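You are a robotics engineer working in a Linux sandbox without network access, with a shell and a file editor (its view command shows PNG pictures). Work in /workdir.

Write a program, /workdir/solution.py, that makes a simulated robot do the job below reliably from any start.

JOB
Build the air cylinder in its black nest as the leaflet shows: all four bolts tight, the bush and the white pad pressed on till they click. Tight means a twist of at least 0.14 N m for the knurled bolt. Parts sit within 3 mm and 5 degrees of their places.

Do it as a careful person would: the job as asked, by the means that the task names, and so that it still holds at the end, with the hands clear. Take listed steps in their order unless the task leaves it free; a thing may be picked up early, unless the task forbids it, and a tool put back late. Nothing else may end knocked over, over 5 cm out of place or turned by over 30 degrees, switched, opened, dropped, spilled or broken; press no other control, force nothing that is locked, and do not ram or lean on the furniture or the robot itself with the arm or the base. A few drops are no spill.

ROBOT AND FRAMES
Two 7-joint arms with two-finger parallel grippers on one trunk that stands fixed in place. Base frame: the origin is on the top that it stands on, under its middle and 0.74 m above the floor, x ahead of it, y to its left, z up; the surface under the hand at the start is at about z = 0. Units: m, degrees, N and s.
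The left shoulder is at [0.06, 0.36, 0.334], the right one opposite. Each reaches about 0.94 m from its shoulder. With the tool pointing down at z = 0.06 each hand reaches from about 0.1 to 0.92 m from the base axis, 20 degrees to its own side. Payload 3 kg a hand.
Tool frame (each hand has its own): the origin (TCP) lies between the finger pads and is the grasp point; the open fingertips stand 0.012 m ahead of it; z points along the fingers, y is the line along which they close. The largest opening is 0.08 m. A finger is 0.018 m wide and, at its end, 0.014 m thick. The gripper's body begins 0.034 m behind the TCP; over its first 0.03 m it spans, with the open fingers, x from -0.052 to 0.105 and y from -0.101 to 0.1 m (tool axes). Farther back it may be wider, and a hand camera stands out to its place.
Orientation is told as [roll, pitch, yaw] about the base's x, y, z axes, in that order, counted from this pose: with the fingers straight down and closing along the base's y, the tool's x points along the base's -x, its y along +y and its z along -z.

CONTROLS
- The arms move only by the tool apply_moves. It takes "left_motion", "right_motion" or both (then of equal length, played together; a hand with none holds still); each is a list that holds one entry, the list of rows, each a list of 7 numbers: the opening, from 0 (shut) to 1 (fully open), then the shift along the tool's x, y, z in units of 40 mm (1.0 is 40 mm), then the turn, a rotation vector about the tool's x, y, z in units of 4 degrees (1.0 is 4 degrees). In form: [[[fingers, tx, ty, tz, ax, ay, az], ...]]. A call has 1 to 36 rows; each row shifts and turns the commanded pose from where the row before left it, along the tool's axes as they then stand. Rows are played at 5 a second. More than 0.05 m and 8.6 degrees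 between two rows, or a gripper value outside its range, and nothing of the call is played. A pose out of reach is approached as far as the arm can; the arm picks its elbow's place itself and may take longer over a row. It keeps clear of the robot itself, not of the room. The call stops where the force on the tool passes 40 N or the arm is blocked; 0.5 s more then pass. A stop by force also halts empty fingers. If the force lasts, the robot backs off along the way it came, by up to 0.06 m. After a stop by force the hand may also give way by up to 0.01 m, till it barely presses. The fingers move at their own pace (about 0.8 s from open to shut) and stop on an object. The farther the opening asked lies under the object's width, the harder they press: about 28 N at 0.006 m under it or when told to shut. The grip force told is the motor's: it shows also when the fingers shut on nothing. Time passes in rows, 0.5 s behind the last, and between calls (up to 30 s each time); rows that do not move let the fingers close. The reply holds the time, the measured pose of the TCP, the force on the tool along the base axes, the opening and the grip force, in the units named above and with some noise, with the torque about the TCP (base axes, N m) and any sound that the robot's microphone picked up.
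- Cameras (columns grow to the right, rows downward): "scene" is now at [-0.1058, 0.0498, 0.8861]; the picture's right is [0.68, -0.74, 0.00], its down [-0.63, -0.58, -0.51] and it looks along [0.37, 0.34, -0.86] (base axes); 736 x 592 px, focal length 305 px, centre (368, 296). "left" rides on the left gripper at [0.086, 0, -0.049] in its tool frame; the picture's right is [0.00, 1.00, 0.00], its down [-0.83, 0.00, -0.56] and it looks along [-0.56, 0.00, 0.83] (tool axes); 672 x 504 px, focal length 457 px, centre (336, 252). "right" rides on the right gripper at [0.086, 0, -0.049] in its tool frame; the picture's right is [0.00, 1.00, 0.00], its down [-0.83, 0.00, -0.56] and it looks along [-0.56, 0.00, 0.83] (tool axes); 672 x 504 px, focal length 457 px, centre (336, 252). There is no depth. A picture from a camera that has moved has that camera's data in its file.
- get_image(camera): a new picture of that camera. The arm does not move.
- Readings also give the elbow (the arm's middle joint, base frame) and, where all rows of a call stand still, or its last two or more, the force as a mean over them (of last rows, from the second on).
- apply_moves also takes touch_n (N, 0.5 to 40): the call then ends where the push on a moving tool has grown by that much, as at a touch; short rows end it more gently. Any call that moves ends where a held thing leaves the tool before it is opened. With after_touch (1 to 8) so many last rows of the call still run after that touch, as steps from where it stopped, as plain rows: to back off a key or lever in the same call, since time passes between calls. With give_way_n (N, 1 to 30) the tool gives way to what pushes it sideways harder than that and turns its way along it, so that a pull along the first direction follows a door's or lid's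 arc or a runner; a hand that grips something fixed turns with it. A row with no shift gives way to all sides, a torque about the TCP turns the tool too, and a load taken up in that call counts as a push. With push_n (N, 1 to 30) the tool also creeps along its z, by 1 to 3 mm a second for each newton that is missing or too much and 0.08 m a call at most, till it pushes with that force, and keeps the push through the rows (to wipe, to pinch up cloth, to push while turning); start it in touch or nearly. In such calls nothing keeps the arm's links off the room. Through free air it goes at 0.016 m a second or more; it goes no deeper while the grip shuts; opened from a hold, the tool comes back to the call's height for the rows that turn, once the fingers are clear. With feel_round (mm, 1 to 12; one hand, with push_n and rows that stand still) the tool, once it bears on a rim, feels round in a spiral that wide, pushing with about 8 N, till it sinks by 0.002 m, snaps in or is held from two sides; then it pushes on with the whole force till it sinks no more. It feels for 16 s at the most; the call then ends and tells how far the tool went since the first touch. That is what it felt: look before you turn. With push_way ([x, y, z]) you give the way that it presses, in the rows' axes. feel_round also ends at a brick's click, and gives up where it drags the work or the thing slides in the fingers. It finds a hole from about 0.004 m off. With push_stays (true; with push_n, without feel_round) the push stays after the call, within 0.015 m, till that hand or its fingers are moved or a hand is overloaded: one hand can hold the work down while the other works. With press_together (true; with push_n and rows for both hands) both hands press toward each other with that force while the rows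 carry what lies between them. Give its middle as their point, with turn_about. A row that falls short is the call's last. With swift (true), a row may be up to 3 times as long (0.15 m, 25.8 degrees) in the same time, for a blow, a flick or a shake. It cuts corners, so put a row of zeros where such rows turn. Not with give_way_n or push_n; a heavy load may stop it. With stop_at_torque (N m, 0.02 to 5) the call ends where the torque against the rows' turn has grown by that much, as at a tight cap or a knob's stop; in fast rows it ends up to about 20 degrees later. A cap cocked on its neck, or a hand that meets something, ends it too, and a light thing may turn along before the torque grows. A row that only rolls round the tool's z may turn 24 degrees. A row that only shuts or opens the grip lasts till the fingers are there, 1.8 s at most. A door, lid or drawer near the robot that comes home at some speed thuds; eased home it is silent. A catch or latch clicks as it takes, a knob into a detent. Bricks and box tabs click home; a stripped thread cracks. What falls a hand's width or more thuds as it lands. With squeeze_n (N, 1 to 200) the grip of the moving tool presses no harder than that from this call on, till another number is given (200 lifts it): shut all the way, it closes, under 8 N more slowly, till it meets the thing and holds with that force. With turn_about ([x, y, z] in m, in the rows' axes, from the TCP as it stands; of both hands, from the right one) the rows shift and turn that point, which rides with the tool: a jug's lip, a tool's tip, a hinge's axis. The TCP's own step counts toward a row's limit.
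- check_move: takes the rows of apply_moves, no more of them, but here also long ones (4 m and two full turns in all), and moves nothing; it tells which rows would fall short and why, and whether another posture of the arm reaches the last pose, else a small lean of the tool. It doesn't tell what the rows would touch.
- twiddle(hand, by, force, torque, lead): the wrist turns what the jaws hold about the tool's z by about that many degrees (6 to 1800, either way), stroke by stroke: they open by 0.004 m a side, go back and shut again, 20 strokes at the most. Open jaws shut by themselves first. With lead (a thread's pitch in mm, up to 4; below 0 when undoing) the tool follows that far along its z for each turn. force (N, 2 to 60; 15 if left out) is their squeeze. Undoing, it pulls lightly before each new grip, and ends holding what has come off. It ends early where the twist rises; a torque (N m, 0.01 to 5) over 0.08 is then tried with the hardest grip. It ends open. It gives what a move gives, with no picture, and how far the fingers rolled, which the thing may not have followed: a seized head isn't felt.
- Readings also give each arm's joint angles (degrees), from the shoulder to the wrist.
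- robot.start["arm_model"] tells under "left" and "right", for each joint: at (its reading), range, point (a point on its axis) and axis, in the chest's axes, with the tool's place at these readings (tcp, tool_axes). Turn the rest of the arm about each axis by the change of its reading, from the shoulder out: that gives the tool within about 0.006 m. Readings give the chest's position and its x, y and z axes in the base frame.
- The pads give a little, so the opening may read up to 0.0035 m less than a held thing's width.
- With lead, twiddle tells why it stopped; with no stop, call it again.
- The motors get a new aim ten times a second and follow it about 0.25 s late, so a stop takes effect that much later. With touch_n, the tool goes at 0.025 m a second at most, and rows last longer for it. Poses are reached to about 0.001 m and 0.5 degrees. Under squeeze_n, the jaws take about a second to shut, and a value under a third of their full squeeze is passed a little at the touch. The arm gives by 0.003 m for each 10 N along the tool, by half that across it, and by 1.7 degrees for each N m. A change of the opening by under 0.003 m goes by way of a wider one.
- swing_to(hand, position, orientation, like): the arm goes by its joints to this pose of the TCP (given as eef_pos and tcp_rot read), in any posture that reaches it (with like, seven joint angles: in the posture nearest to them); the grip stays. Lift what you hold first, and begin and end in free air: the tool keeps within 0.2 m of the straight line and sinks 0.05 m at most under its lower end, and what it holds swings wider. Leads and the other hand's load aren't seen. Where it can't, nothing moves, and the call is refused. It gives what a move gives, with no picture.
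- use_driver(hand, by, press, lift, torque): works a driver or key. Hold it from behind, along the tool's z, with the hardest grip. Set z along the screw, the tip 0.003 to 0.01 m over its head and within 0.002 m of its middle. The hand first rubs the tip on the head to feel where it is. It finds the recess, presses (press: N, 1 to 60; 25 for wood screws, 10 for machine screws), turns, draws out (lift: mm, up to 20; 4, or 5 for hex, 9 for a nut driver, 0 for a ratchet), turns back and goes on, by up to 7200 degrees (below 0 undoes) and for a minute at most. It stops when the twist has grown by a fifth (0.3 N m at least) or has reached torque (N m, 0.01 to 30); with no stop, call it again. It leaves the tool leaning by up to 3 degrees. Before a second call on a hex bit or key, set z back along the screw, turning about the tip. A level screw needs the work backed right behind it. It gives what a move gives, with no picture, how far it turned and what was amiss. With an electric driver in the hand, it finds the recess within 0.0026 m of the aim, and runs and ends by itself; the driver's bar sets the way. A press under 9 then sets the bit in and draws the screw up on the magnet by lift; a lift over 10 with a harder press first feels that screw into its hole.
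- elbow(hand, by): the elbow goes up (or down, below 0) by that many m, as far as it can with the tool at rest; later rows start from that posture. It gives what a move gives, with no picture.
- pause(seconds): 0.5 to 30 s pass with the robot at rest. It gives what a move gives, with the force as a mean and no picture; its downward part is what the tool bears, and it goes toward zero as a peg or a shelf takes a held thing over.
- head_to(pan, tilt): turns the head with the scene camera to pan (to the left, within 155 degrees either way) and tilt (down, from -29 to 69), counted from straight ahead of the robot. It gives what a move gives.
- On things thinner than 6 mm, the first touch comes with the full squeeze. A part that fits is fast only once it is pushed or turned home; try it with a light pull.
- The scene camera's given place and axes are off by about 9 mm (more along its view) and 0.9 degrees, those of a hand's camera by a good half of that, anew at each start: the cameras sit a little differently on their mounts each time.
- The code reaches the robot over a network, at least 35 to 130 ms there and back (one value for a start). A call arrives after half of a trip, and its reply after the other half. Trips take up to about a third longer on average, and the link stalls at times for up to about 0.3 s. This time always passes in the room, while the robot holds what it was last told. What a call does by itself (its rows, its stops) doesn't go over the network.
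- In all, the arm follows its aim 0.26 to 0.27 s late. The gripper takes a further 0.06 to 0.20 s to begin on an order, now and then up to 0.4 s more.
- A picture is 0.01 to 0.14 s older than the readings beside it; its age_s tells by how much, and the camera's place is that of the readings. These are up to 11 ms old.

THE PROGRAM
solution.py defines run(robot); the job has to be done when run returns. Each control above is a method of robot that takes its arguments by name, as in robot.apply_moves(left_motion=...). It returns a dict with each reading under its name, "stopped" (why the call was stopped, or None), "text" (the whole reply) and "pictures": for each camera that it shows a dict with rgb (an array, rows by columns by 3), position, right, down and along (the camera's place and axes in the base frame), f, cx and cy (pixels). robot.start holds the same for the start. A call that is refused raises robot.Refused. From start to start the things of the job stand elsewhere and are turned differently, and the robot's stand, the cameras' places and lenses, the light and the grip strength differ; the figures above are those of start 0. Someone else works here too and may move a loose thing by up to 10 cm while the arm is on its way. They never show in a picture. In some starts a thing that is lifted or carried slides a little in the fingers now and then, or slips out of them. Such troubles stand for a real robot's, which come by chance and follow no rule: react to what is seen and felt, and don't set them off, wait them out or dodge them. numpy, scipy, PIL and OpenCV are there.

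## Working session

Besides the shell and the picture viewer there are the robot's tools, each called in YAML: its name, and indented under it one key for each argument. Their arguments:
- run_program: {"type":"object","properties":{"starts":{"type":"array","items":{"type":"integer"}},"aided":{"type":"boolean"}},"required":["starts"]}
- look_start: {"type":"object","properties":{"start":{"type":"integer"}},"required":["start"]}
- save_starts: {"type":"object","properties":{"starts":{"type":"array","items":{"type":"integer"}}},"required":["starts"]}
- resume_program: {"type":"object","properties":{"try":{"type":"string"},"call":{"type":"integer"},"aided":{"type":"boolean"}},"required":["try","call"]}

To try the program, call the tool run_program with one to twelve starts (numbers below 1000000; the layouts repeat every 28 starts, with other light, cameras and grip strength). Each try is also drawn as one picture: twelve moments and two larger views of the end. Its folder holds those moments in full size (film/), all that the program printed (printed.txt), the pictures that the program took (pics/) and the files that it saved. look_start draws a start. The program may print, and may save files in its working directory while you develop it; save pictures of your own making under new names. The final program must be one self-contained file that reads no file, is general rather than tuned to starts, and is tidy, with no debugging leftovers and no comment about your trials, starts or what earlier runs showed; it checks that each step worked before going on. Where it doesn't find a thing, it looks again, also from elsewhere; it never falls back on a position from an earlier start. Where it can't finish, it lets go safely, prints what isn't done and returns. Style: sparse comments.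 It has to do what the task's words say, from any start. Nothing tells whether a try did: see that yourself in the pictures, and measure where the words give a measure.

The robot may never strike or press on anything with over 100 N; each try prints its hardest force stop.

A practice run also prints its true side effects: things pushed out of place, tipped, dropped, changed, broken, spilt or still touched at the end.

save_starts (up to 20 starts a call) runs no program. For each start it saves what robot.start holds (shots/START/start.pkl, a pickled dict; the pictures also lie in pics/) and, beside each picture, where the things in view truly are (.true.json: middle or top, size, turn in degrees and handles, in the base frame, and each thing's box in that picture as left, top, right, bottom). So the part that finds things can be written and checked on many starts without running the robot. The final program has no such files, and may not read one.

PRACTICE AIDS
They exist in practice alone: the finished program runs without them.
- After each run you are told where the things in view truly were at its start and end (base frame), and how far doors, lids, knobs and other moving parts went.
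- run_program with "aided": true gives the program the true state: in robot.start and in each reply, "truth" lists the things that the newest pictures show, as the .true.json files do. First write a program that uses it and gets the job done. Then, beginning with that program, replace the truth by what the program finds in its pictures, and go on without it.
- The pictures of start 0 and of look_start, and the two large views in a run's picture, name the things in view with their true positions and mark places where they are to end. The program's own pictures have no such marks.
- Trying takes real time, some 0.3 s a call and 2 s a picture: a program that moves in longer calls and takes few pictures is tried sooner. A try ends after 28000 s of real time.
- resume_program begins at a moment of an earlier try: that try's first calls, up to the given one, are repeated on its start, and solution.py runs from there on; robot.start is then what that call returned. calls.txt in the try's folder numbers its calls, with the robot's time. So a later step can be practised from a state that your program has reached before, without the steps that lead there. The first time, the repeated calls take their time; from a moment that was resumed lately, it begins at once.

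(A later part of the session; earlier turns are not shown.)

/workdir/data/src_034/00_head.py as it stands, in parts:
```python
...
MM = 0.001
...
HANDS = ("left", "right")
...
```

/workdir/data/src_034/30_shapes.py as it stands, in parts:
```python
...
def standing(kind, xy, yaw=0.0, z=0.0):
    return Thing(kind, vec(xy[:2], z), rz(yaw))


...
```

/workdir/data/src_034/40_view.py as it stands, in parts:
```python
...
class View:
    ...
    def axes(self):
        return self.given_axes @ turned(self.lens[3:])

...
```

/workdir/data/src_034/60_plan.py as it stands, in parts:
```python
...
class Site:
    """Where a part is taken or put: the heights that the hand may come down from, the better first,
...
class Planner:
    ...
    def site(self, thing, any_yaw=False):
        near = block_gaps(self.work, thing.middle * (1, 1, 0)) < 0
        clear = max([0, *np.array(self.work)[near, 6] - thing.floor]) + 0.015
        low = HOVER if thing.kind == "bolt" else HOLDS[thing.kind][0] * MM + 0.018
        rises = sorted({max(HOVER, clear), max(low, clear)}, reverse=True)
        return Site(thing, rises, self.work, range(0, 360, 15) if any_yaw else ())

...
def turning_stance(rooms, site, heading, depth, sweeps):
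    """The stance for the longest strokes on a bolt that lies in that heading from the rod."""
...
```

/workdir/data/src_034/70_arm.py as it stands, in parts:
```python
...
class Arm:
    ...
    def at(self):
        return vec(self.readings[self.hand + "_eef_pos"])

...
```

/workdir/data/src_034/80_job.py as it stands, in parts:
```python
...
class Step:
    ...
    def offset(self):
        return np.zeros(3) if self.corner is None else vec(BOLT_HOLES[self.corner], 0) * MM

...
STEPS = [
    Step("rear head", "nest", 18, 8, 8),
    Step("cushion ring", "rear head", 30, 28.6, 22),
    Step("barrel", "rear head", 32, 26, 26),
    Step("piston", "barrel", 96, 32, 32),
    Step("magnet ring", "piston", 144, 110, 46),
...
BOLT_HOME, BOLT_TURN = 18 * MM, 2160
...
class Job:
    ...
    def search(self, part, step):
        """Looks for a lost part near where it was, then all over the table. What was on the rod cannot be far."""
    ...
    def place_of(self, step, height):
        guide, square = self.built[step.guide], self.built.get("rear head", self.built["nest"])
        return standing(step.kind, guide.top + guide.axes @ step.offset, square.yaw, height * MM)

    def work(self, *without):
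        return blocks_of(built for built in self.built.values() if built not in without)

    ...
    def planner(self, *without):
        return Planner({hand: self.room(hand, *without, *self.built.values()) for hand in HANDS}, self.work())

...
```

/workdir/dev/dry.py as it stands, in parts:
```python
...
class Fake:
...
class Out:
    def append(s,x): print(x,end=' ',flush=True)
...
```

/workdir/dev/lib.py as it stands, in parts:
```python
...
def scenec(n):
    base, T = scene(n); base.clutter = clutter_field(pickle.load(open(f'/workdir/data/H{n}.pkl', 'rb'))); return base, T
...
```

```bash
cd /workdir; cat data/src_033/*.py > /tmp/v033.py; diff data/final_v1.py /tmp/v033.py | cut -c1-150; cat src/20_room.py; cat dev/lib.py
```

```text
280,281c280,287
<     def dislike(self, q):
<         return 8 * (np.abs(q[:, None] - np.reshape(self.shunned, (-1, 7))).max(-1) < 20).sum(-1)
---
>     def dislike(self, hand, q):
>         """A cost for postures of one tool pose: for each like a shunned one, and less where only the pose is."""
>         cost = 0
>         for shunned in self.shunned:
>             ats, axes = tool_pose(hand, [q[0], shunned])
>             is_alike = norm((ats[0] - ats[1])[:2]) < 0.02 and norm(turn_of(axes[0] @ axes[1].T)) < 10
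>             cost += 6 * (np.abs(q - shunned).max(-1) < 20) + 2 * is_alike
>         return cost
588c594
<     "copper": ((0.05, 0.45), (-0.8, -0.2), (-1.6, 3)),
---
>     "copper": [((0.11, 0.45), (-0.8, -0.15), (-1.6, 3)), ((-0.2, 0.2), (-0.45, -0.09), (0.2, 3))],
635,636c641,642
<     def open_pixels(self, fingers=False):
<         """Where the robot is not in the picture's way."""
---
>     def open_pixels(self, depth=np.inf, fingers=False):
>         """Where the robot is not in the way of what lies that far off."""
644c650,651
<         for ball in self.balls[(self.balls[:, :3] - eye) @ axes[:, 2] > self.balls[:, 3]]:
---
>         offsets, radii = self.balls[:, :3] - eye, self.balls[:, 3]
>         for ball in self.balls[(offsets @ axes[:, 2] > radii) & (norm(offsets) - radii < depth)]:
703c710
<         mask = view.open_pixels(fingers=thing.kind == "pads")
---
>         mask = view.open_pixels(norm(thing.middle - eye) + thing.size, fingers=thing.kind == "pads")
1143c1150,1151
<                 "spring": ((28, 21.5),), "bush": ((17, 24), (2, 16)), "bolt": ((115, 17.6), (78, 6), (30, 6))}
---
>                 "spring": ((28, 21.5),), "bush": ((17, 24), (2, 16)),
>                 "bolt": ((115, 17.6), (78, 6), (54, 6), (30, 6), (12, 6))}
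1145c1153
< FINGER_PLAY, STROKE_PLAY = 0.012, 0.005
---
> FINGER_PLAY, STROKE_PLAY, SHAFT_SLACK = 0.012, 0.005, 0.008
1153c1161,1162
<     """A part as it sits in the tool frame, its width there, and how much wider the fingers open."""
---
>     """A part as it sits in the tool frame, its width there, how much wider the fingers open,
>     and where it ends if they push it as they close."""
1157a1167
>     pushed: Thing = None
1162a1173,1176
>     @property
>     def is_thin(self):
>         return self.width <= 0.01
> 
1166a1181,1183
>     def reached_from(self, start, cost, play):
>         return Grip(start, self.width, self.cost + cost, self.play + play, self.held)
> 
1171c1188
<         return [Grip(self.held.shifted(vec(0, aside, 0)), self.width, self.cost + 2.5, self.play + 2 * abs(aside))
---
>         return [self.reached_from(self.held.shifted(vec(0, aside, 0)), 2.5, 2 * abs(aside))
1173a1191,1199
>     @cache
>     def skewed(self, tilt):
>         """The same with a lying shaft at an angle, for the fingers to turn it into line."""
>         up, pivot = self.held.axes @ ry(tilt)[2], self.held.at + self.held.local(TIP * UP)[2] * self.held.axis
>         found = [self.reached_from(self.held.shifted(-pivot).carried(pivot, turned(way * angle * up)), 2 + angle / 20,
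>                                    0.028 * np.tan(np.radians(angle))) for angle in range(12, 69, 8) for way in (1, -1)]
>         return [grip for grip in found
>                 if not grip.held.shape.holds(grip.held.local(hand_balls("left", grip.opening)[:, :3]), -5 * MM).any()]
> 
1308,1311d1333
<     blocked = close.min(1) < 0
<     if grip.play > FINGER_PLAY:
<         pushed = site.thing.middle * (1, 1, 0) - grip.held.middle[1] * axes[:, 0, :, 1]
<         blocked |= block_gaps([*room.blocks, *site.work], pushed).min(-1) < HOLDS[site.thing.kind][1] * MM / 2
1313c1335,1338
<     return np.where(blocked, np.inf, cost)
---
>     if grip.pushed and np.isfinite(cost).any():
>         pushed = placed(grip.pushed.balls(), ats[:, 0], axes[:, 0]) * (1, 1, 0)
>         cost += crowding(room.including(site.work).gap(pushed, 0) + SHAFT_SLACK * grip.is_thin, SHAFT_SLACK)
>     return np.where(close.min(1) < 0, np.inf, cost)
1333c1358
<         costs = cost + room.dislike(q) + np.abs(np.diff(passed, axis=0)).max((0, 2)) / 20
---
>         costs = cost + room.dislike(hand, q) + np.abs(np.diff(passed, axis=0)).max((0, 2)) / 20
1384c1409,1412
<         approaches = [grip, *grip.sideways] if site.thing.is_low or site.thing.is_fallen else [grip]
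---
>         part = site.thing
>         approaches = [grip, *grip.sideways] if part.is_low or part.is_fallen else [grip]
>         if grip.is_thin and abs(part.tilt - 90) < 10:
>             approaches += grip.skewed(round(part.tilt))
1427c1455
<         slides = [length * rz(angle)[0] for length in (0.1, 0.06, 0.03) for angle in range(0, 360, 20)]
---
>         slides = [length * rz(angle)[0] for length in (0.16, 0.1, 0.06, 0.03) for angle in range(0, 360, 15)]
1731c1759
< SEEN, PLAINLY_SEEN = 0.24, 0.36
---
> FAINTLY_SEEN, SEEN, PLAINLY_SEEN = 0.18, 0.24, 0.36
1789c1817,1818
<         cost = strain(q) + room.dislike(q) + crowding(room.spare(hand, q), 0.02) + norm(q - self.arms[hand].q) / 90
---
>         cost = strain(q) + room.dislike(hand, q) + crowding(room.spare(hand, q), 0.02)
>         cost += norm(q - self.arms[hand].q) / 90
1843c1872
<             found = candidates(kind, views, xs, (least_y, wall), leaflets, things, count + 2)
---
>             found = candidates(kind, views, xs, (least_y, wall), leaflets, things, count + 8)
1874a1904
>         likeliest, most = None, SEEN
1883c1913,1917
<         raise Missing(f"the {part.kind} is nowhere to be seen")
---
>             if contrast > most and room.gap(found.middle[None], 0) > 0:
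>                 likeliest, most = found, contrast
>         if not likeliest:
>             raise Missing(f"the {part.kind} is nowhere to be seen")
>         return likeliest
2017c2051
<         for height, shift in (low, 4 * MM), (0, 2 * MM):
---
>         for height, shift, least in (low, 4 * MM, SEEN), (0, 2 * MM, FAINTLY_SEEN):
2019c2053
<             if not self.locate(part, view, shift) and arm.opening:
---
>             if not self.locate(part, view, shift, least=least) and arm.opening:
2020a2055,2056
>                 self.tries["sight"] += 1
>                 arm.shunned += [arm.goal] * (self.tries["sight"] > 1)
2033c2069
<         return arm, part, stance.grip.held.carried(at, axes).in_tool(arm.at, arm.axes)
---
>         return arm, part, (stance.grip.pushed or stance.grip.held).carried(at, axes).in_tool(arm.at, arm.axes)
2283c2319,2321
<             raise Trouble(f"the {step.name} is not seen in its place")
---
>             if not any(self.locate(bolt, view, 1.5 * MM) for view in self.views_of(bolt.top, 2, 0.2)):
>                 raise Trouble(f"the {step.name} is not seen in its place")
>             self.swing(arm.hand, stance.posture)
# ---------------------------------------------------------------- obstacles and paths

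ARM_GAP = 0.012
OWN_GAP = 0.02
WALL_TRIM = 0.05
LEAFLET_WIDTH, LEAFLET_DEPTH, LEAFLET_HEIGHT, LEAFLET_LEAN = 0.42, 0.19, 0.27, 0.575
MAST = np.array([[-0.03 - 0.09 * z, 0.02 * z, z, 0.09 if z > 0.7 else 0.06] for z in np.linspace(0, 0.95, 16)])
FIELD_FROM, FIELD_TO, VOXEL = vec(-0.1, -0.8, 0), vec(0.8, 1.0, 0.5), 0.01
PARKED = vec(0, -50, 0, 100, 0, 110, 0)


def block(xy, top, half=(0, 0), radius=0.0, yaw=0.0):
    """An upright obstacle whose outline is a rectangle grown by a radius."""
    return vec(xy[:2], yaw, half, radius, top)


ARM_FEET = [block(SHOULDER * SIDE[hand] - vec(0.04, 0, 0), 0.1, (0.045, 0.01), 0.085) for hand in HANDS]
# The robot does not let its hands into these.
FOOT_ZONES = [block(vec(0.066, -0.354, 0) * SIDE[hand], 0.155, radius=0.0955) for hand in HANDS]


def block_gaps(blocks, points):
    """Distances from points to each block, along a new last axis."""
    x, y, yaw, hx, hy, radius, top = np.reshape(blocks, (-1, 7)).T
    dx, dy = points[..., 0, None] - x, points[..., 1, None] - y
    c, s = np.cos(np.radians(yaw)), np.sin(np.radians(yaw))
    u, v = np.abs(dx * c + dy * s) - hx, np.abs(dy * c - dx * s) - hy
    aside = np.hypot(np.maximum(u, 0), np.maximum(v, 0)) + np.minimum(np.maximum(u, v), 0) - radius
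    above = points[..., 2, None] - top
    return np.hypot(np.maximum(aside, 0), np.maximum(above, 0)) + np.minimum(np.maximum(aside, above), 0)


@dataclass
class Room:
    """What an arm has to keep clear of. Clutter is a field of distances to all that has no model.
    Shunned postures are those that it has failed to reach or to work from."""
    left_wall: float
    front_wall: float
    leaflets: tuple = ()
    blocks: tuple = ()
    balls: tuple = tuple(MAST)
    clutter: np.ndarray = None
    shunned: tuple = ()

    def gap(self, centres, radii):
        x, y, z = np.moveaxis(centres, -1, 0)
        trim = WALL_TRIM * np.clip(-x / 0.05, 0, 1)
        gap = np.minimum(self.left_wall - trim - y, self.front_wall - x)
        for leaflet in self.leaflets:
            u, v, _ = np.moveaxis(leaflet.local(centres), -1, 0)
            face = (z * LEAFLET_LEAN - u - 4 * MM) / np.hypot(LEAFLET_LEAN, 1)
            gap = np.minimum(gap, np.maximum(np.maximum(face, np.abs(v) - LEAFLET_WIDTH / 2), z - LEAFLET_HEIGHT))
        flat = centres.reshape(-1, 3)
        low, high = flat.min(0) - 0.15, flat.max(0) + 0.15
        balls = np.reshape(self.balls, (-1, 4))
        balls = balls[((balls[:, :3] + balls[:, 3:] > low) & (balls[:, :3] - balls[:, 3:] < high)).all(1)]
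        if len(balls):
            square = (centres ** 2).sum(-1)[..., None] - 2 * centres @ balls[:, :3].T + (balls[:, :3] ** 2).sum(1)
            gap = np.minimum(gap, (np.sqrt(np.abs(square)) - balls[:, 3]).min(-1))
        if len(self.blocks):
            near = z - radii < np.reshape(self.blocks, (-1, 7))[:, 6].max() + 0.05
            gap[near] = np.minimum(gap[near], block_gaps(self.blocks, centres[near]).min(-1))
        if self.clutter is not None:
            cells = np.moveaxis((centres - FIELD_FROM) / VOXEL, -1, 0)
            gap = np.minimum(gap, ndimage.map_coordinates(self.clutter, cells, order=1, mode="nearest"))
        return (gap - radii).min(-1)

    def including(self, blocks):
        return replace(self, blocks=(*self.blocks, *blocks))

    def spare(self, hand, q):
        """Room that the arm's links have beyond the least allowed; negative where they lack it."""
        balls = arm_balls(hand, q)
        moving = np.nonzero(BALL_LINK >= 2)[0]
        centres, radii = balls[..., moving, :], BALL_R[moving]
        outside = np.minimum(self.gap(centres, radii), (centres[..., 2] - radii).min(-1))
        return np.minimum(outside - ARM_GAP, own_gap(balls) - OWN_GAP)

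    def dislike(self, hand, q):
        """A cost for postures of one tool pose: for each like a shunned one, and less where only the pose is."""
        cost = 0
        for shunned in self.shunned:
            ats, axes = tool_pose(hand, [q[0], shunned])
            is_alike = norm((ats[0] - ats[1])[:2]) < 0.02 and norm(turn_of(axes[0] @ axes[1].T)) < 10
            cost += 6 * (np.abs(q - shunned).max(-1) < 20) + 2 * is_alike
        return cost


def placed(balls, p, R):
    """Centres of tool-frame balls for one tool pose or many."""
    return p[..., None, :] + balls[:, :3] @ np.swapaxes(R, -1, -2)


def between(a, b, step):
    return np.linspace(a, b, int(np.abs(b - a).max() / step) + 2)


def find_path(hand, start, goal, spare, tries):
    """Postures from start to goal whose straight connections are clear: by one short detour, else by RRT-Connect."""
    ends = np.array([start, goal])
    lack = np.minimum(spare(ends), 0) - 0.001

    def clear_part(a, b):
        q = between(a, b, 2.0)
        excused = (lack * np.clip(1.5 - np.abs(q[:, None] - ends).max(-1) / 16, 0, 1)).min(1)
        bad = np.nonzero(spare(q) < excused)[0]
        return q if not len(bad) else q[:bad[0]]

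    def joined(a, b):
        q = clear_part(a, b)
        return len(q) > 0 and np.allclose(q[-1], b)

    def grow(tree, target):
        branch = min(tree, key=lambda nodes: norm(nodes[-1] - target))
        q = clear_part(branch[-1], target)
        if len(q) < 2:
            return None
        tree.append(branch + [q[-1] if np.allclose(q[-1], target) else q[len(q) * 3 // 4]])
        return tree[-1]

    if joined(start, goal):
        return [goal]
    random = np.random.default_rng()
    detours = np.linspace(start, goal, 600) + random.normal(0, random.uniform(3, 30, (600, 1)), (600, 7))
    detours = detours[(joint_room(detours) > 3) & (spare(detours) > 0)]
    lengths = norm(detours - start) + norm(detours - goal) + 200 * tool_pose(hand, detours)[0][:, 2]
    for detour in detours[np.argsort(lengths)[:80]]:
        if joined(start, detour) and joined(detour, goal):
            return [detour, goal]
    trees = [[[start]], [[goal]]]
    for k in range(tries):
        around = start + (goal - start) * random.uniform()
        target = np.clip(around + random.normal(0, 10 + 3 * np.sqrt(k), 7), Q_MIN + 3, Q_MAX - 3)
        first = grow(trees[k % 2], target)
        second = first and grow(trees[1 - k % 2], first[-1])
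        if second and np.allclose(first[-1], second[-1]):
            nodes = (first + second[-2::-1])[::-1 if k % 2 else 1]
            path, at = [], 0
            while at < len(nodes) - 1:
                at = next(j for j in range(len(nodes) - 1, at, -1) if j == at + 1 or joined(nodes[at], nodes[j]))
                path.append(nodes[at])
            return path
    return None


import glob, pickle, time, sys
for _f in sorted(glob.glob('/workdir/src/*.py')): exec(compile(open(_f).read(), _f, 'exec'))
np.set_printoptions(suppress=True, precision=2, linewidth=170)
NAMES = {'cylinder barrel': 'barrel', 'return spring': 'spring', 'guide bush': 'bush', 'knurled bolt': 'bolt', 'clamp pad': 'pad'}
def rot_of(r, h): return Rotation.from_euler('xyz', r[h + '_tcp_rot'], degrees=True).as_matrix() @ DOWN
_a = np.radians(34.09)
MOUNT0 = np.array([[0, 1, 0], [-np.cos(_a), 0, -np.sin(_a)], [-np.sin(_a), 0, np.cos(_a)]]).T
def truth_things(tl):
    out = []
    for t in tl:
        k = NAMES.get(t['name'], t['name'])
        if k not in SHAPES: continue
        c = np.array(t['centre']); yaw = t['yaw']
        if k == 'rear head': yaw = yaw + 90; c = c + rz(yaw) @ vec(.0075, 0, 0)
        th = standing(k, c, yaw, t['foot_top_z'][0])
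        if not any(o.kind == k and norm(o.at - th.at) < .01 for o in out): out.append(th)
    return out
def load(n):
    st, S = pickle.load(open(f'/workdir/data/s{n}.pkl', 'rb'))
    lenses = {h: np.zeros(6) for h in HANDS}; views = []; tl = list(st['truth'])
    for h, p, t, r in S:
        o = HANDS[h == 'left']
        balls = np.vstack([MAST, np.c_[arm_balls(h, np.array(r[h + '_joint angles'])), ARM_R][:len(BALL_R)], np.c_[arm_balls(o, PARKED), ARM_R]])
        v = View(p, lenses[h], r[h + '_width'], balls); v.hand = h; views.append(v); tl += t
    for h in HANDS:
        b = np.mean([v.tcp - r[h + '_eef_pos'] for v, (g, p, t, r) in zip(views, S) if g == h], 0)
        for v in views:
            if v.hand == h: v.tcp -= b; v.given_at -= b
    return st, views, lenses, truth_things(tl), tl
def crop(view, things, others=(), size=400, pad=1.3, draw=True, centre=None, half=None, gam=.6):
    c = view.project(things[0].middle if centre is None else centre); h = (half or things[0].size * pad) * view.f / ((things[0].middle - view.eye) @ view.axes[:, 2])
    g = np.linspace(-h, h, size); uv = np.stack(np.meshgrid(c[0] - g, c[1] - g), -1)
    im = view.sample(view.rgb, uv, cv2.INTER_CUBIC); im = np.uint8(255 * (im / 255) ** gam)
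    if draw:
        for t in things:
            for p in (c + h - Edges(t, view, [o for o in [*others, *things] if o is not t], 0).pixels) / (2 * h) * (size - 1):
                cv2.circle(im, tuple(np.int32(p * 16)), 12, (255, 0, 255), -1, cv2.LINE_AA, 4)
    return im
def sheet(ims, cols, out='/tmp/a.png'):
    ims = list(ims) + [0 * ims[0]] * (-len(ims) % cols)
    cv2.imwrite(out, np.vstack([np.hstack(ims[i:i + cols]) for i in range(0, len(ims), cols)])[..., ::-1])
def label(im, s):
    im = np.ascontiguousarray(im); cv2.putText(im, str(s), (3, 12), 0, .42, (255, 255, 0), 1); return im
def loadc(n):
    st, views, lenses, things, tl = load(n)
    for h, l in pickle.load(open(f'/workdir/data/cal{n}.pkl', 'rb')).items(): lenses[h][:] = l
    return st, views, lenses, things, tl
def scene(n):
    o = pickle.load(open(f'/workdir/data/det{n}.pkl', 'rb')); T = [standing(k, at, yaw, at[2]) for k, at, yaw in o['known']]
    nest = [t for t in T if t.kind == 'nest'][0]; leaf = min([t for t in T if t.kind == 'leaflet'], key=lambda t: abs(t.at[1] - nest.at[1]))
    T = [t for t in T if t.kind != 'leaflet']; B = np.array([t.at for t in T if t.kind == 'bolt']); d = np.linalg.svd(B - B.mean(0))[2][0]
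    T.append(standing('bolt block', B.mean(0), np.degrees(np.arctan2(d[1], d[0]))))
    return Room(o['w'] - .003, leaf.at[0] + LEAFLET_DEPTH, (leaf,)), T
assert np.allclose(MOUNT0, CAMERA_AXES)
def rec(run):
    V, F, L = {}, [], None
    f = open(f'/workdir/runs/{run}/rec.pkl', 'rb')
    while True:
        try: a = pickle.load(f)
        except Exception: break
        if a[0] == 'view': V[a[1]] = a
        elif a[0] == 'fit': F.append(dict(thing=Thing(*a[1]), ids=a[2], doubts=a[3], others=[Thing(*o) for o in a[4]], res=Thing(*a[5]), c=a[6], caller=a[7]))
        elif a[0] == 'lens': L = a[1]
    class Lazy(dict):
        def __missing__(s, i):
            a = V[i]; v = View(dict(a[2], rgb=cv2.imdecode(a[2]['rgb'], 1)), a[3], a[4], a[5]); v.id = i; v.truth = a[6]; s[i] = v; return v
    Z = Lazy(); Z.ids = list(V); Z.raw = V
    return Z, F, L
def topmap(base, T, title='', balls=None, S=800, y1=None):
    y1 = y1 or base.left_wall + .04
    P = grid((-.08, .6), (y1 - .78, y1), 1 / S)[::-1, ::-1]; im = np.full(P.shape, 235, np.uint8)
    im[P[..., 1] > base.left_wall] = (60, 110, 60)
    im[replace(base, left_wall=9, clutter=None, blocks=(), balls=()).gap(P[..., None, :], 0) < 0] = (200, 200, 255)
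    if base.clutter is not None: im[Room(9, 9, clutter=base.clutter, balls=()).gap(P[..., None, :], 0) < 0] = (255, 200, 200)
    im[block_gaps(ARM_FEET, P).min(-1) < 0] = 170
    px = lambda p: (int((y1 - p[1]) * S), int((.6 - p[0]) * S))
    for t in sorted(T, key=lambda t: t.top[2]):
        im[block_gaps(t.blocks(), P).min(-1) < 0] = (int(min(255, t.top[2] * 2000)), 60, 160)
    for t in T:
        if 'bolt' not in t.kind: cv2.putText(im, t.kind[:4], (px(t.at)[0] - 12, px(t.at)[1] - int(t.shape.radius * S * .8) - 3), 0, .4, (0, 0, 0), 1)
    for b in balls if balls is not None else (): cv2.circle(im, px(b), int(b[3] * S), (0, 150, 0), 1)
    cv2.putText(im, str(title), (40, 20), 0, .6, (0, 0, 0), 2); return im
def scenec(n):
    base, T = scene(n); base.clutter = clutter_field(pickle.load(open(f'/workdir/data/H{n}.pkl', 'rb'))); return base, T
def survey_views(run):
    V,F,L=rec(run); n=pickle.load(open(f'/workdir/runs/{run}/state0.pkl','rb'))['calls']
    lens={'l':np.zeros(6),'r':np.zeros(6)}; vs=[]
    for i in V.ids:
        if i<=n: V[i].hand='l' if V[i].balls[-len(BALL_R),1]>0 else 'r'; V[i].lens=lens[V[i].hand]; vs.append(V[i])
    return vs,lens,L
def pics(run, lo=1, hi=10**9):
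    import json
    lens={h:np.zeros(6) for h in HANDS}; out=[]
    balls=np.vstack([MAST]+[np.c_[arm_balls(h,PARKED),ARM_R][:5] for h in HANDS])
    for f in sorted(glob.glob(f'/workdir/runs/{run}/pics/*.json'),key=lambda s:int(s.split('/')[-1].split('_')[0])):
        n,h=f.split('/')[-1][:-5].split('_')
        if lo<=int(n)<=hi and h in HANDS:
            v=View(dict(json.load(open(f)),rgb=cv2.imread(f[:-4]+'png')[...,::-1]),lens[h],.0799,balls); v.id=int(n); v.hand=h; out.append(v)
    return out,lens
```

View /workdir/runs/034_start279/pics/886_right.png

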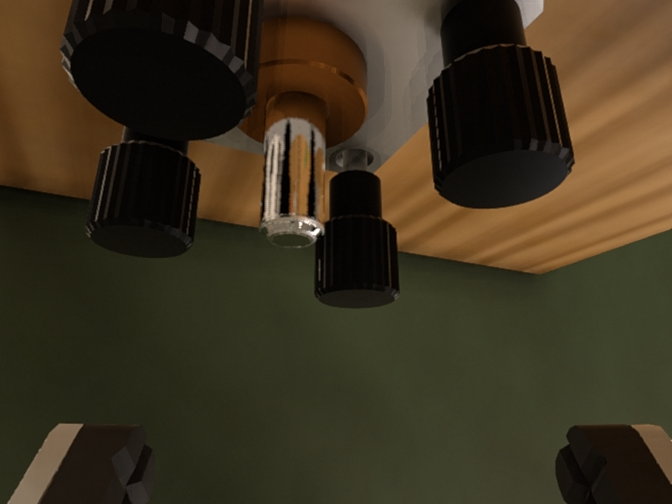

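```bash
cd /workdir; cat src/10_kin.py | sed -n 60,120p; cat dev/hook.py
```

```text
@cache
def hand_balls(hand, opening):
    """A finer cover of the gripper in the tool frame: palm, its lower face, camera and fingers."""
    face = [[x, y, -39, 5] for x in np.linspace(-20, 20, 5) for y in np.linspace(-97, 97, 19)]
    face += [[x, y, z, 5] for x, z in ((-34, -39), (-47, -39), (-47, -58)) for y in (-15, 0, 15)]
    camera = [[x, y, -42 - 0.67 * (102 - x), 5] for x in (70, 81, 92, 102) for y in (-17, -6, 6, 17)]
    fingers = [[x, side * (opening / MM / 2 + y), z, 3]
               for side in (1, -1) for x in (-6.5, 0, 6.5)
               for z, thick in ((9, 14), (2, 16), (-6, 19), (-14, 23), (-22, 26), (-30, 27))
               for y in (3, thick - 3)]
    return np.vstack([PALM * vec(SIDE[hand], 1), MM * np.array(face + camera + fingers)])


def postures(hand, p, R, step=2.0):
    """All postures that put the tool at a pose, sampled over the last joint."""
    last = np.arange(Q_MIN[6], Q_MAX[6], step)
    t7, branch = np.tile(last * SENSE[hand][6], 2), np.repeat([1, -1], len(last))
    R6 = R @ rz(-t7)
    reach = p - R6 @ WRIST - SHOULDER * SIDE[hand]
    a, b = norm(UPPER_ARM), norm(FOREARM)
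    with np.errstate(invalid="ignore"):
        t4 = np.degrees(np.arccos((norm(reach) ** 2 - a * a - b * b) / (2 * a * b))
                        + np.arctan2(UPPER_ARM[0], UPPER_ARM[2]) - np.arctan2(FOREARM[0], FOREARM[2]))
        v4, v6 = ry(-t4) @ UPPER_ARM + FOREARM, np.einsum("nji,nj->ni", R6, reach)
        t6 = np.degrees(branch * np.arccos(v4[:, 2] / np.hypot(v6[:, 0], v6[:, 2]))
                        - np.arctan2(v6[:, 0], v6[:, 2]))
        t6 = wrap(t6 - 90) + 90
        v5 = np.einsum("nij,nj->ni", ry(t6), v6)
        t5 = wrap(np.degrees(np.arctan2(v4[:, 1], v4[:, 0]) - np.arctan2(v5[:, 1], v5[:, 0])))
    R3 = R6 @ ry(-t6) @ rz(-t5) @ ry(-t4)
    found = []
    for s in (1, -1):
        t1, t3 = np.arctan2(s * R3[:, 1, 2], s * R3[:, 0, 2]), np.arctan2(s * R3[:, 2, 1], -s * R3[:, 2, 0])
        t2 = s * np.arccos(np.clip(R3[:, 2, 2], -1, 1))
        found.append(np.stack([*np.degrees([t1, t2, t3]), t4, t5, t6, t7], 1) * SENSE[hand])
    q = np.concatenate(found)
    return q[joint_room(q) >= 0]


def joint_room(q):
    return np.minimum(q - Q_MIN, Q_MAX - q).min(-1)


def jacobian(hand, q):
    origins, axes = link_frames(hand, q)
    spin = np.stack([axes[..., k + 1, :, 2 - k % 2] for k in range(7)], -2) * SENSE[hand][:, None]
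    shift = np.cross(spin, origins[..., 7:, :] - origins[..., 1:, :])
    return np.swapaxes(np.concatenate([shift, spin], -1), -1, -2)


def own_gap(balls):
    """Least gap between the parts of one arm that can meet."""
    link = np.r_[BALL_LINK, [7] * len(PALM)]
    i, j = np.nonzero((link[:, None] <= 2) & (link >= 5) | (link[:, None] == 5) & (link == 7))
    return (norm(balls[..., i, :] - balls[..., j, :]) - ARM_R[i] - ARM_R[j]).min(-1)




# ======== development hooks
import pickle, time, traceback, sys, os
np.set_printoptions(suppress=True, precision=1, linewidth=200)
_log = open('log.txt', 'w'); _rec = open('rec.pkl', 'wb'); _N = [0]; _V = [0]; _last = {}
def LOG(*a): print(*a, file=_log, flush=True)
def REC(*a): pickle.dump(a, _rec); _rec.flush()
def _t(t): return (t.kind, t.at.copy(), t.axes.copy())
def _s(t): return f'{t.kind} {t.at*1000} yaw {t.yaw:.1f} lean {np.degrees(t.axis[:2])}'
class Proxy:
    def __init__(s, r): s.r = r; s.start = r.start; s.Refused = r.Refused
    def __getattr__(s, name):
        def f(**k):
            _N[0] += 1
            try: rep = getattr(s.r, name)(**k)
            except s.r.Refused as e: LOG(_N[0], name, 'REFUSED', e, k.get('like') and np.round(k['like'])); raise
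            h = k.get('hand') or k.get('camera') or ('left' if 'left_motion' in k else 'right' if 'right_motion' in k else None)
            if name == 'get_image': _last['truth'] = rep.get('truth'); return rep
            if not h: return rep
            std = ('stop', 'stopped', 'text', 'clock', 'pictures', 'truth', 'chest', 'head pan', 'left', 'right')
            extra = {a: b for a, b in rep.items() if not a.startswith(std)}
            q = np.array(rep[h + '_joint angles']); rows = k.pop(h + '_motion', None)
            arg = f"dq {np.abs(q - k['like']).max():.0f}" if name == 'swing_to' else str({a: np.round(np.float64(b), 2).tolist() for a, b in k.items() if a != 'hand'})[1:-1]
            if rows: r = np.array(rows[0]); arg += f' o{r[-1,0]*80:.0f} d{r[:,1:4].sum(0)*40} r{r[:,4:].sum(0)*4}'
            LOG(f"  {_N[0]} {rep['clock']:.0f}s {name[:5]} {h[0]} {arg} -> {np.array(rep[h+'_eef_pos'])*1000} {np.array(rep[h+'_tcp_rot'])} F{np.array(rep[h+'_force'])} T{np.array(rep[h+'_ft_torque'])*100} w{rep[h+'_width']*1000:.1f} q{q.round().astype(int)}", (rep['stopped'] or '')[:110], extra or '')
            return rep
        return f
_view0 = View.__init__
def _view(s, picture, lens, opening, balls):
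    _view0(s, picture, lens, opening, balls); s.id = _N[0]
    REC('view', s.id, dict(picture, rgb=cv2.imencode('.png', s.rgb)[1]), lens.copy(), opening, balls, _last.get('truth'))
View.__init__ = _view
_fit0 = fit
def fit(thing, views, doubts, others=(), *a, **k):
    r = _fit0(thing, views, doubts, others, *a, **k)
    if len(views) < 2 and thing.kind != 'pads' and sys._getframe(1).f_code.co_name not in ('<genexpr>', '<listcomp>', 'fallen_candidates', 'line_up'):
        REC('fit', _t(thing), [v.id for v in views], doubts, [_t(o) for o in others], _t(r[0]), r[1], sys._getframe(1).f_code.co_name.replace('match', 'fit_held'))
        tr = [t for t in _last.get('truth') or [] if t['name'].endswith(thing.kind)]
        tr = min(tr, key=lambda t: norm(t['centre'] - r[0].middle)) if tr else None
        LOG('fit', sys._getframe(1).f_code.co_name, [v.id for v in views], _s(r[0]), 'moved', (r[0].at - thing.at) * 1000, f'c {r[1]:.2f}', f"TRUE {np.array(tr['centre'])*1000} z{tr['foot_top_z']} yaw {tr['yaw']} tilt {tr['tilt']}" if tr else '')
    return r
def _trace(name):
    f0 = getattr(Job, name)
    def f(s, *a, **k):
        LOG('>>', name, *[_s(x) if isinstance(x, Thing) else f'stance {x.site.thing.kind} {x.hand} rise {x.rise*1000:.0f} {x.at*1000} {Rotation.from_matrix(x.axes @ DOWN).as_euler("xyz", degrees=True)} q{x.posture.round()} cost {x.cost:.1f} held {x.grip.held.middle*1000}' if isinstance(x, Stance) else x.name if isinstance(x, Step) else x if isinstance(x, str) else '' for x in a])
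        try: return f0(s, *a, **k)
        except Trouble as e: LOG('!! TROUBLE in', name, e); raise
    setattr(Job, name, f)
for _n in ('take', 'put', 'set_down', 'tighten', 'search', 'press', 'run_down', 'draw', 'rake', 'reseat', 'recover', 'find_hole', 'confirm', 'line_up'):
    if hasattr(Job, _n): _trace(_n)
def _dump(job):
    b = job.base
    return dict(base=(b.left_wall, b.front_wall, [_t(l) for l in b.leaflets], np.float16(b.clutter)), lists={k: [_t(t) for t in getattr(job, k)] for k in ('fixtures', 'loose', 'lost')}, built={k: _t(t) for k, t in job.built.items()},
                arms={h: (a.lens, a.bias, a.opening) for h, a in job.arms.items()}, calls=_N[0])
_do0, _survey0, _run0 = Job.do, Job.survey, run
def _do(s, step):
    k = STEPS.index(step)
    if k < _last.get('from', 0): return
    pickle.dump(_dump(s), open(f'state{k}.pkl', 'wb')); LOG(f'==== step {k} {step.kind} after call {_N[0]} real {time.time() - _last["t0"]:.0f} cpu {time.process_time():.0f}')
    if k > UNTIL: raise SystemExit
    return _do0(s, step)
def _survey(s):
    if not RESUME:
        _survey0(s); REC('lens', {h: a.lens for h, a in s.arms.items()}); LOG('lens', *[a.lens * [1e3, 1e3, 1e3, 10, 10, 10] for a in s.arms.values()]); return
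    d = pickle.load(open(f'/workdir/runs/{RESUME[0]}/state{RESUME[1]}.pkl', 'rb')); _last['from'] = RESUME[1]; _N[0] = d['calls']
    b = d['base']; s.base = Room(b[0], b[1], tuple(Thing(*l) for l in b[2]), clutter=np.float32(b[3])); s.built = {k: Thing(*t) for k, t in d['built'].items()}
    for k, l in d['lists'].items(): setattr(s, k, [Thing(*t) for t in l])
    for h, a in s.arms.items(): a.lens, a.bias, a.opening = d['arms'][h]
Job.do, Job.survey = _do, _survey
def run(robot):
    _last['t0'] = time.time()
    try: _run0(Proxy(robot))
    except SystemExit: pass
    except Exception: LOG(traceback.format_exc()); print(traceback.format_exc()[-300:])
    LOG('END real', time.time() - _last['t0'])

_go0 = Arm.go
def _go(s, at, axes=None, **k):
    r = _go0(s, at, axes, **k)
    LOG('    err', (s.at - at) * 1000, turn_of(s.axes @ s.aim_axes.T), *(['foot', s.load.at * 1000] if s.held else []))
    return r
Arm.go = _go

_search0, _look0 = Job.search, Job.look
def _look(s, hand):
    v = _look0(s, hand); _last.setdefault('seen', []).append((v.id, _last.get('truth'))); return v
def _search(s, part, step):
    _last['seen'] = []; found = None
    try:
        found = _search0(s, part, step); return found
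    finally:
        tr = None
        for _, T in _last['seen']:
            c = [t for t in T or [] if t['name'].endswith(part.kind) and not any(o.kind == part.kind and norm(o.middle - t['centre']) < .012 for o in s.others())]
            tr = min(c, key=lambda t: norm((found or part).middle[:2] - t['centre'][:2])) if c else tr
        REC('search', _t(part), [i for i, _ in _last['seen']], [_t(o) for o in s.others()], found and _t(found), tr, step.name, _dump(s))
        LOG('>> SEARCHED', found and _s(found), found and f'tilt {found.tilt:.0f} middle {found.middle * 1000}', 'from', part.middle * 1000, tr and f"TRUE {np.array(tr['centre'])*1000} z{tr['foot_top_z']} yaw {tr['yaw']} tilt {tr['tilt']}", [i for i, _ in _last['seen']])
Job.search, Job.look = _search, _look
```

```bash
cd /workdir; cat > /tmp/st.py <<'E'
import glob,re,numpy as np
from scipy.spatial.transform import Rotation
rows=[]
for f in sorted(glob.glob('runs/0[123]*/log.txt')):
    if int(f[5:8])<18: continue
    T=open(f).read()
    for m in re.finditer(r'>> (run_down|tighten) (bolt \d)(.*?)(?=\n>> |\n====|\Z)',T,re.S):
        S=[l for l in m[3].split('\n') if 'stop_at_torque' in l]
        if not S: continue
        g=[l for l in m[3].split('\n') if "'touch_n'" in l]
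        if not g: continue
        e=re.search(r'-> \[(.*?)\] \[(.*?)\]',g[0]); R=Rotation.from_euler('xyz',np.float64(e[2].split()),degrees=True).as_matrix()
        pitch=np.degrees(np.arccos(R[2,2])); at=np.float64(e[1].split())
        st=sum('torque against' in l or 'twist' in l.split('q[')[-1] or 'torque' in l.split('q[')[-1] for l in S)
        rows.append((f[5:-8],m[1],m[2],g[0].split()[3],round(pitch/6)*6,at.round(),len(S),st))
from collections import defaultdict
D=defaultdict(list)
for r in rows: D[r[1],r[3],r[4]].append(r)
for k in sorted(D):
    v=D[k]; print(k,len(v),'stops',np.bincount([r[7] for r in v]),'strokes',np.bincount([min(r[6],9) for r in v]))
for r in rows:
    if r[4]>=30 and (r[1]=='run_down' or r[2]=='bolt 4') or (r[1]=='run_down' and r[7]>1): print(r)
E
python /tmp/st.py | head -120
```

```text
/tmp/st.py:13: RuntimeWarning: invalid value encountered in arccos
  pitch=np.degrees(np.arccos(R[2,2])); at=np.float64(e[1].split())
Traceback (most recent call last):
  File "/tmp/st.py", line 15, in <module>
    rows.append((f[5:-8],m[1],m[2],g[0].split()[3],round(pitch/6)*6,at.round(),len(S),st))
                                                   ~~~~~^^^^^^^^^
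ValueError: cannot convert float NaN to integer
```

```bash
cd /workdir; cat > /tmp/ts.py <<'E'
exec(open('/workdir/dev/dry.py').read().split('for n in map')[0])
for n in map(int,sys.argv[1:]):
  for dw in (.005,):
    base,T=scenec(n); base.left_wall+=dw; f=Fake(); job=Job(f); job.base=base; job.built={'nest':T[0]}; job.fixtures=[T[-1]]; job.loose=[t for t in T if t.kind in('pad','wiper ring')]
    for step in STEPS[:12]: job.built[step.name]=job.place_of(step,step.seat)
    print(n,T[0].at,T[0].yaw,base.left_wall)
    for depth,sw in (9*MM,(50,40,30,20)),(13*MM,(20,)):
      for step in STEPS[8:12]:
        bolt=job.built[step.name]; site=Site(standing("bolt", bolt.at, 0, BOLT_HOME), (0.04, 0.028), job.work(bolt))
        heading = job.built["front head"].yaw + np.degrees(np.arctan2(step.offset[1], step.offset[0]))
        o=[]
        for h in ('left','right'):
            H=HANDS; rooms=job.planner().rooms; HANDS=(h,); s=turning_stance(rooms,site,heading,depth,sw); HANDS=H
            o.append(s and f'{h} cost {s.cost:.1f} sweep {s.site.sweep} rise {s.rise} pitch {np.degrees(np.arccos(-s.axes[2,2])):.0f} z{s.at[2]*1e3:.0f} q{s.posture.round()}')
        print(' ',step.name,(bolt.at*1e3).round(),*o)
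        bolt.at[2]=BOLT_HOME
E
OMP_NUM_THREADS=1 timeout 100 python /tmp/ts.py 27 0 2
```

```text
27 [0.33 0.46 0.  ] 0.024402465296095195 0.7940000000000004
  bolt 1 [351. 486.  24.] left cost 6.5 sweep 40 rise 0.04 pitch 24 z144 q[-23. -11.  -2. 153.   4.  62.   7.] None
  bolt 2 [308. 443.  24.] left cost 11.0 sweep 30 rise 0.04 pitch 30 z144 q[ -17.  -16.   -3.  158.    2.   68. -176.] right cost 10.4 sweep 20 rise 0.04 pitch 18 z145 q[ 47.  67.  51.  56. -53.  57.  16.]
  bolt 3 [351. 443.  24.] left cost 8.7 sweep 30 rise 0.04 pitch 36 z144 q[-15.  -8.  10. 151. -17.  69. -20.] right cost 8.7 sweep 40 rise 0.04 pitch 42 z143 q[ 54.  62.  19.  54.  28.  48. -80.]
  bolt 4 [308. 486.  24.] left cost 12.8 sweep 50 rise 0.04 pitch 0 z143 q[ -87.  -85.   75.  169.   74.   88. -122.] right cost 15.4 sweep 20 rise 0.04 pitch 30 z144 q[ 50.  79.  59.  40. -46.  52. -26.]
  bolt 1 [351. 486.  18.] left cost 8.0 sweep 20 rise 0.04 pitch 18 z141 q[-24. -14.   0. 157.   1.  55.   1.] right cost 12.5 sweep 20 rise 0.04 pitch 36 z141 q[ 65.  65.  12.  52. -24.  29.  19.]
  bolt 2 [308. 443.  18.] left cost 10.7 sweep 20 rise 0.04 pitch 30 z141 q[ -17.  -16.   -4.  159.    2.   67. -176.] right cost 10.4 sweep 20 rise 0.04 pitch 18 z141 q[ 47.  68.  51.  56. -53.  57.  16.]
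  bolt 3 [351. 443.  18.] left cost 9.4 sweep 20 rise 0.04 pitch 24 z141 q[ -8. -14.  -3. 157. -13.  60. -17.] right cost 9.3 sweep 20 rise 0.04 pitch 24 z141 q[ 61.  65.  14.  44.   6.  56. -53.]
  bolt 4 [308. 486.  18.] left cost 13.7 sweep 20 rise 0.04 pitch 30 z141 q[  55.  -50.  -74.  155.  -52.   90. -170.] right cost 14.4 sweep 20 rise 0.04 pitch 30 z141 q[ 56.  73.  38.  41. -22.  48. -32.]
0 [0.33 0.47 0.  ] 0.03808574665539914 0.7960000000000004
  bolt 1 [351. 487.  24.] left cost 6.5 sweep 40 rise 0.04 pitch 24 z144 q[-23. -11.  -2. 153.   4.  62.   7.] None
  bolt 2 [308. 444.  24.] left cost 11.0 sweep 30 rise 0.04 pitch 30 z144 q[ -17.  -16.   -4.  158.    2.   68. -176.] right cost 10.4 sweep 20 rise 0.04 pitch 18 z145 q[ 47.  67.  50.  56. -53.  57.  16.]
  bolt 3 [351. 444.  24.] left cost 8.7 sweep 30 rise 0.04 pitch 36 z144 q[-15.  -8.   9. 151. -17.  69. -20.] right cost 8.9 sweep 30 rise 0.04 pitch 36 z144 q[ 62.  63.   7.  49.  32.  54. -77.]
  bolt 4 [308. 487.  24.] left cost 12.9 sweep 50 rise 0.04 pitch 0 z143 q[ -87.  -85.   75.  169.   74.   88. -122.] right cost 12.0 sweep 20 rise 0.04 pitch 36 z144 q[ 58.  70.  29.  44.   1.  45. -53.]
  bolt 1 [351. 487.  18.] left cost 8.0 sweep 20 rise 0.04 pitch 18 z141 q[-24. -14.  -0. 157.   0.  55.   1.] right cost 12.5 sweep 20 rise 0.04 pitch 36 z141 q[ 65.  65.  12.  52. -24.  29.  19.]
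  bolt 2 [308. 444.  18.] left cost 10.8 sweep 20 rise 0.04 pitch 30 z141 q[ -17.  -16.   -4.  159.    2.   67. -176.] right cost 10.4 sweep 20 rise 0.04 pitch 18 z141 q[ 47.  68.  50.  56. -53.  57.  16.]
  bolt 3 [351. 444.  18.] left cost 9.4 sweep 20 rise 0.04 pitch 24 z141 q[ -8. -14.  -3. 157. -13.  60. -17.] right cost 9.3 sweep 20 rise 0.04 pitch 24 z141 q[ 65.  65.   5.  44.  16.  56. -56.]
  bolt 4 [308. 487.  18.] left cost 13.7 sweep 20 rise 0.04 pitch 30 z141 q[  54.  -50.  -74.  155.  -52.   90. -170.] right cost 14.4 sweep 20 rise 0.04 pitch 30 z141 q[ 56.  73.  38.  41. -22.  47. -32.]
2 [0.33 0.47 0.  ] 0.06233731359522693 0.7960000000000004
  bolt 1 [351. 487.  24.] left cost 6.5 sweep 40 rise 0.04 pitch 24 z144 q[-23. -11.  -2. 153.   4.  62.   7.] None
  bolt 2 [308. 444.  24.] left cost 11.0 sweep 30 rise 0.04 pitch 30 z144 q[ -17.  -16.   -4.  158.    2.   68. -176.] right cost 10.4 sweep 20 rise 0.04 pitch 18 z145 q[ 47.  67.  50.  56. -53.  57.  16.]
  bolt 3 [351. 444.  24.] left cost 8.7 sweep 30 rise 0.04 pitch 36 z144 q[-15.  -8.   9. 151. -17.  69. -20.] right cost 8.7 sweep 40 rise 0.04 pitch 42 z143 q[ 54.  62.  19.  54.  28.  48. -80.]
  bolt 4 [308. 487.  24.] left cost 12.9 sweep 50 rise 0.04 pitch 0 z143 q[ -87.  -85.   75.  169.   74.   88. -122.] right cost 15.6 sweep 20 rise 0.04 pitch 30 z144 q[ 50.  79.  59.  40. -46.  52. -26.]
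  bolt 1 [351. 487.  18.] left cost 8.0 sweep 20 rise 0.04 pitch 18 z141 q[-24. -14.  -0. 157.   0.  55.   1.] right cost 12.5 sweep 20 rise 0.04 pitch 36 z141 q[ 65.  65.  12.  52. -24.  29.  19.]
  bolt 2 [308. 444.  18.] left cost 10.8 sweep 20 rise 0.04 pitch 30 z141 q[ -17.  -16.   -4.  159.    2.   67. -176.] right cost 10.5 sweep 20 rise 0.04 pitch 18 z141 q[ 47.  68.  51.  56. -53.  57.  16.]
  bolt 3 [351. 444.  18.] left cost 9.4 sweep 20 rise 0.04 pitch 30 z141 q[ -2. -12.  -5. 155. -18.  64. -20.] right cost 9.3 sweep 20 rise 0.04 pitch 24 z141 q[ 61.  65.  14.  44.   6.  56. -53.]
  bolt 4 [308. 487.  18.] left cost 13.7 sweep 20 rise 0.04 pitch 30 z141 q[  54.  -50.  -74.  155.  -52.   90. -170.] right cost 14.4 sweep 20 rise 0.04 pitch 30 z141 q[ 56.  73.  38.  41. -22.  47. -32.]
```

```bash
cd /workdir; sed -i 's/np.arccos(R\[2,2\])/np.arccos(min(R[2,2],1))/' /tmp/st.py; python /tmp/st.py | cut -c1-170 | head -150; grep -h -m2 "stop_at_torque': 0.21" runs/033_start288/log.txt | cut -c1-420
```

```text
('run_down', 'l', 0) 7 stops [4 3] strokes [0 0 0 0 0 0 0 0 0 7]
('run_down', 'l', 12) 4 stops [4] strokes [0 0 0 0 0 0 0 0 0 4]
('run_down', 'l', 18) 2 stops [1 1] strokes [0 0 1 0 0 0 0 0 0 1]
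('run_down', 'l', 24) 8 stops [7 1] strokes [0 0 0 0 0 0 0 1 0 7]
('run_down', 'l', 30) 1 stops [0 1] strokes [0 0 0 0 0 0 0 0 0 1]
('run_down', 'l', 36) 1 stops [0 1] strokes [0 0 0 0 0 0 0 0 0 1]
('run_down', 'r', 0) 159 stops [ 45 114] strokes [  0   2  22   0   0   0   0   0   0 135]
('run_down', 'r', 6) 11 stops [5 6] strokes [0 0 6 0 0 0 0 0 0 5]
('run_down', 'r', 18) 3 stops [0 3] strokes [0 0 0 0 0 0 0 0 0 3]
('run_down', 'r', 24) 2 stops [1 1] strokes [0 0 0 0 0 0 0 0 0 2]
('run_down', 'r', 36) 2 stops [0 1 1] strokes [0 0 0 0 0 0 0 0 0 2]
('tighten', 'l', 0) 6 stops [0 6] strokes [0 2 2 0 0 0 0 0 0 2]
('tighten', 'l', 12) 16 stops [12  4] strokes [ 0  2  0  0  0  0  0 12  0  2]
('tighten', 'l', 18) 12 stops [ 0 12] strokes [ 0 11  0  1]
('tighten', 'l', 24) 4 stops [0 4] strokes [0 3 1]
('tighten', 'l', 30) 23 stops [ 0 23] strokes [ 0 17  3  1  1  0  0  0  0  1]
('tighten', 'l', 36) 2 stops [0 2] strokes [0 1 1]
('tighten', 'r', 0) 373 stops [ 24 349] strokes [  0 307  32   5   4   1   0  24]
('tighten', 'r', 6) 23 stops [ 0 23] strokes [ 0 18  1  3  0  0  1]
('tighten', 'r', 18) 10 stops [ 0 10] strokes [0 7 3]
('tighten', 'r', 24) 1 stops [0 1] strokes [0 1]
('028_start198', 'run_down', 'bolt 2', 'l', 36, array([311., 445., 144.]), 22, 1)
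('028_start198', 'run_down', 'bolt 3', 'r', 36, array([356., 438., 144.]), 9, 2)
('028_start198', 'run_down', 'bolt 4', 'l', 30, array([312., 486., 145.]), 18, 1)
('028_start198', 'tighten', 'bolt 4', 'l', 30, array([313., 485., 141.]), 1, 1)
('028_start198', 'tighten', 'bolt 4', 'l', 30, array([312., 485., 141.]), 1, 1)
('031_start272', 'run_down', 'bolt 3', 'r', 36, array([353., 441., 143.]), 18, 1)
('031_start272', 'tighten', 'bolt 4', 'l', 30, array([312., 486., 141.]), 1, 1)
('031_start272', 'tighten', 'bolt 4', 'l', 30, array([311., 486., 141.]), 1, 1)
('031_start272', 'tighten', 'bolt 4', 'l', 30, array([312., 487., 141.]), 1, 1)
('031_start272', 'tighten', 'bolt 4', 'l', 30, array([311., 486., 142.]), 2, 1)
('031_start273', 'tighten', 'bolt 4', 'l', 36, array([312., 486., 142.]), 2, 1)
('031_start273', 'tighten', 'bolt 4', 'l', 36, array([311., 486., 142.]), 1, 1)
('031_start274', 'tighten', 'bolt 4', 'l', 30, array([311., 487., 143.]), 2, 1)
('031_start274', 'tighten', 'bolt 4', 'l', 30, array([311., 485., 141.]), 1, 1)
('031_start274', 'tighten', 'bolt 4', 'l', 30, array([312., 487., 141.]), 1, 1)
('031_start274', 'tighten', 'bolt 4', 'l', 30, array([310., 488., 141.]), 1, 1)
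  877 1377s apply r 'turn_about': [0.0, 0.0, 0.0], 'swift': 0.0, 'stop_at_torque': 0.21 o0 d[0.  0.  0.2] r[ 0.  0. 40.] -> [350.5 236.  139.8] [   0.1   -0.1 -163.2] F[-1.3  0.2  1.6] T[ 0.  3. -5.] w16.8 q[  65   33   -1  101    1   46 -133] stopped in row 16 (right hand): the torque grew by the amount asked; the commanded pose is now the measured on 
  889 1395s apply r 'turn_about': [0.0, 0.0, 0.0], 'swift': 0.0, 'stop_at_torque': 0.21 o0 d[0.  0.  0.2] r[ 0.  0. 40.] -> [308.2 193.4 138.9] [  -0.1    0.1 -138.6] F[-0.5 -0.7  0.2] T[ 1. -6. -2.] w17.3 q[  67   25   -1  115    1   40 -156] stopped in row 10 (right hand): the torque grew by the amount asked; the commanded pose is now the measured on 
```

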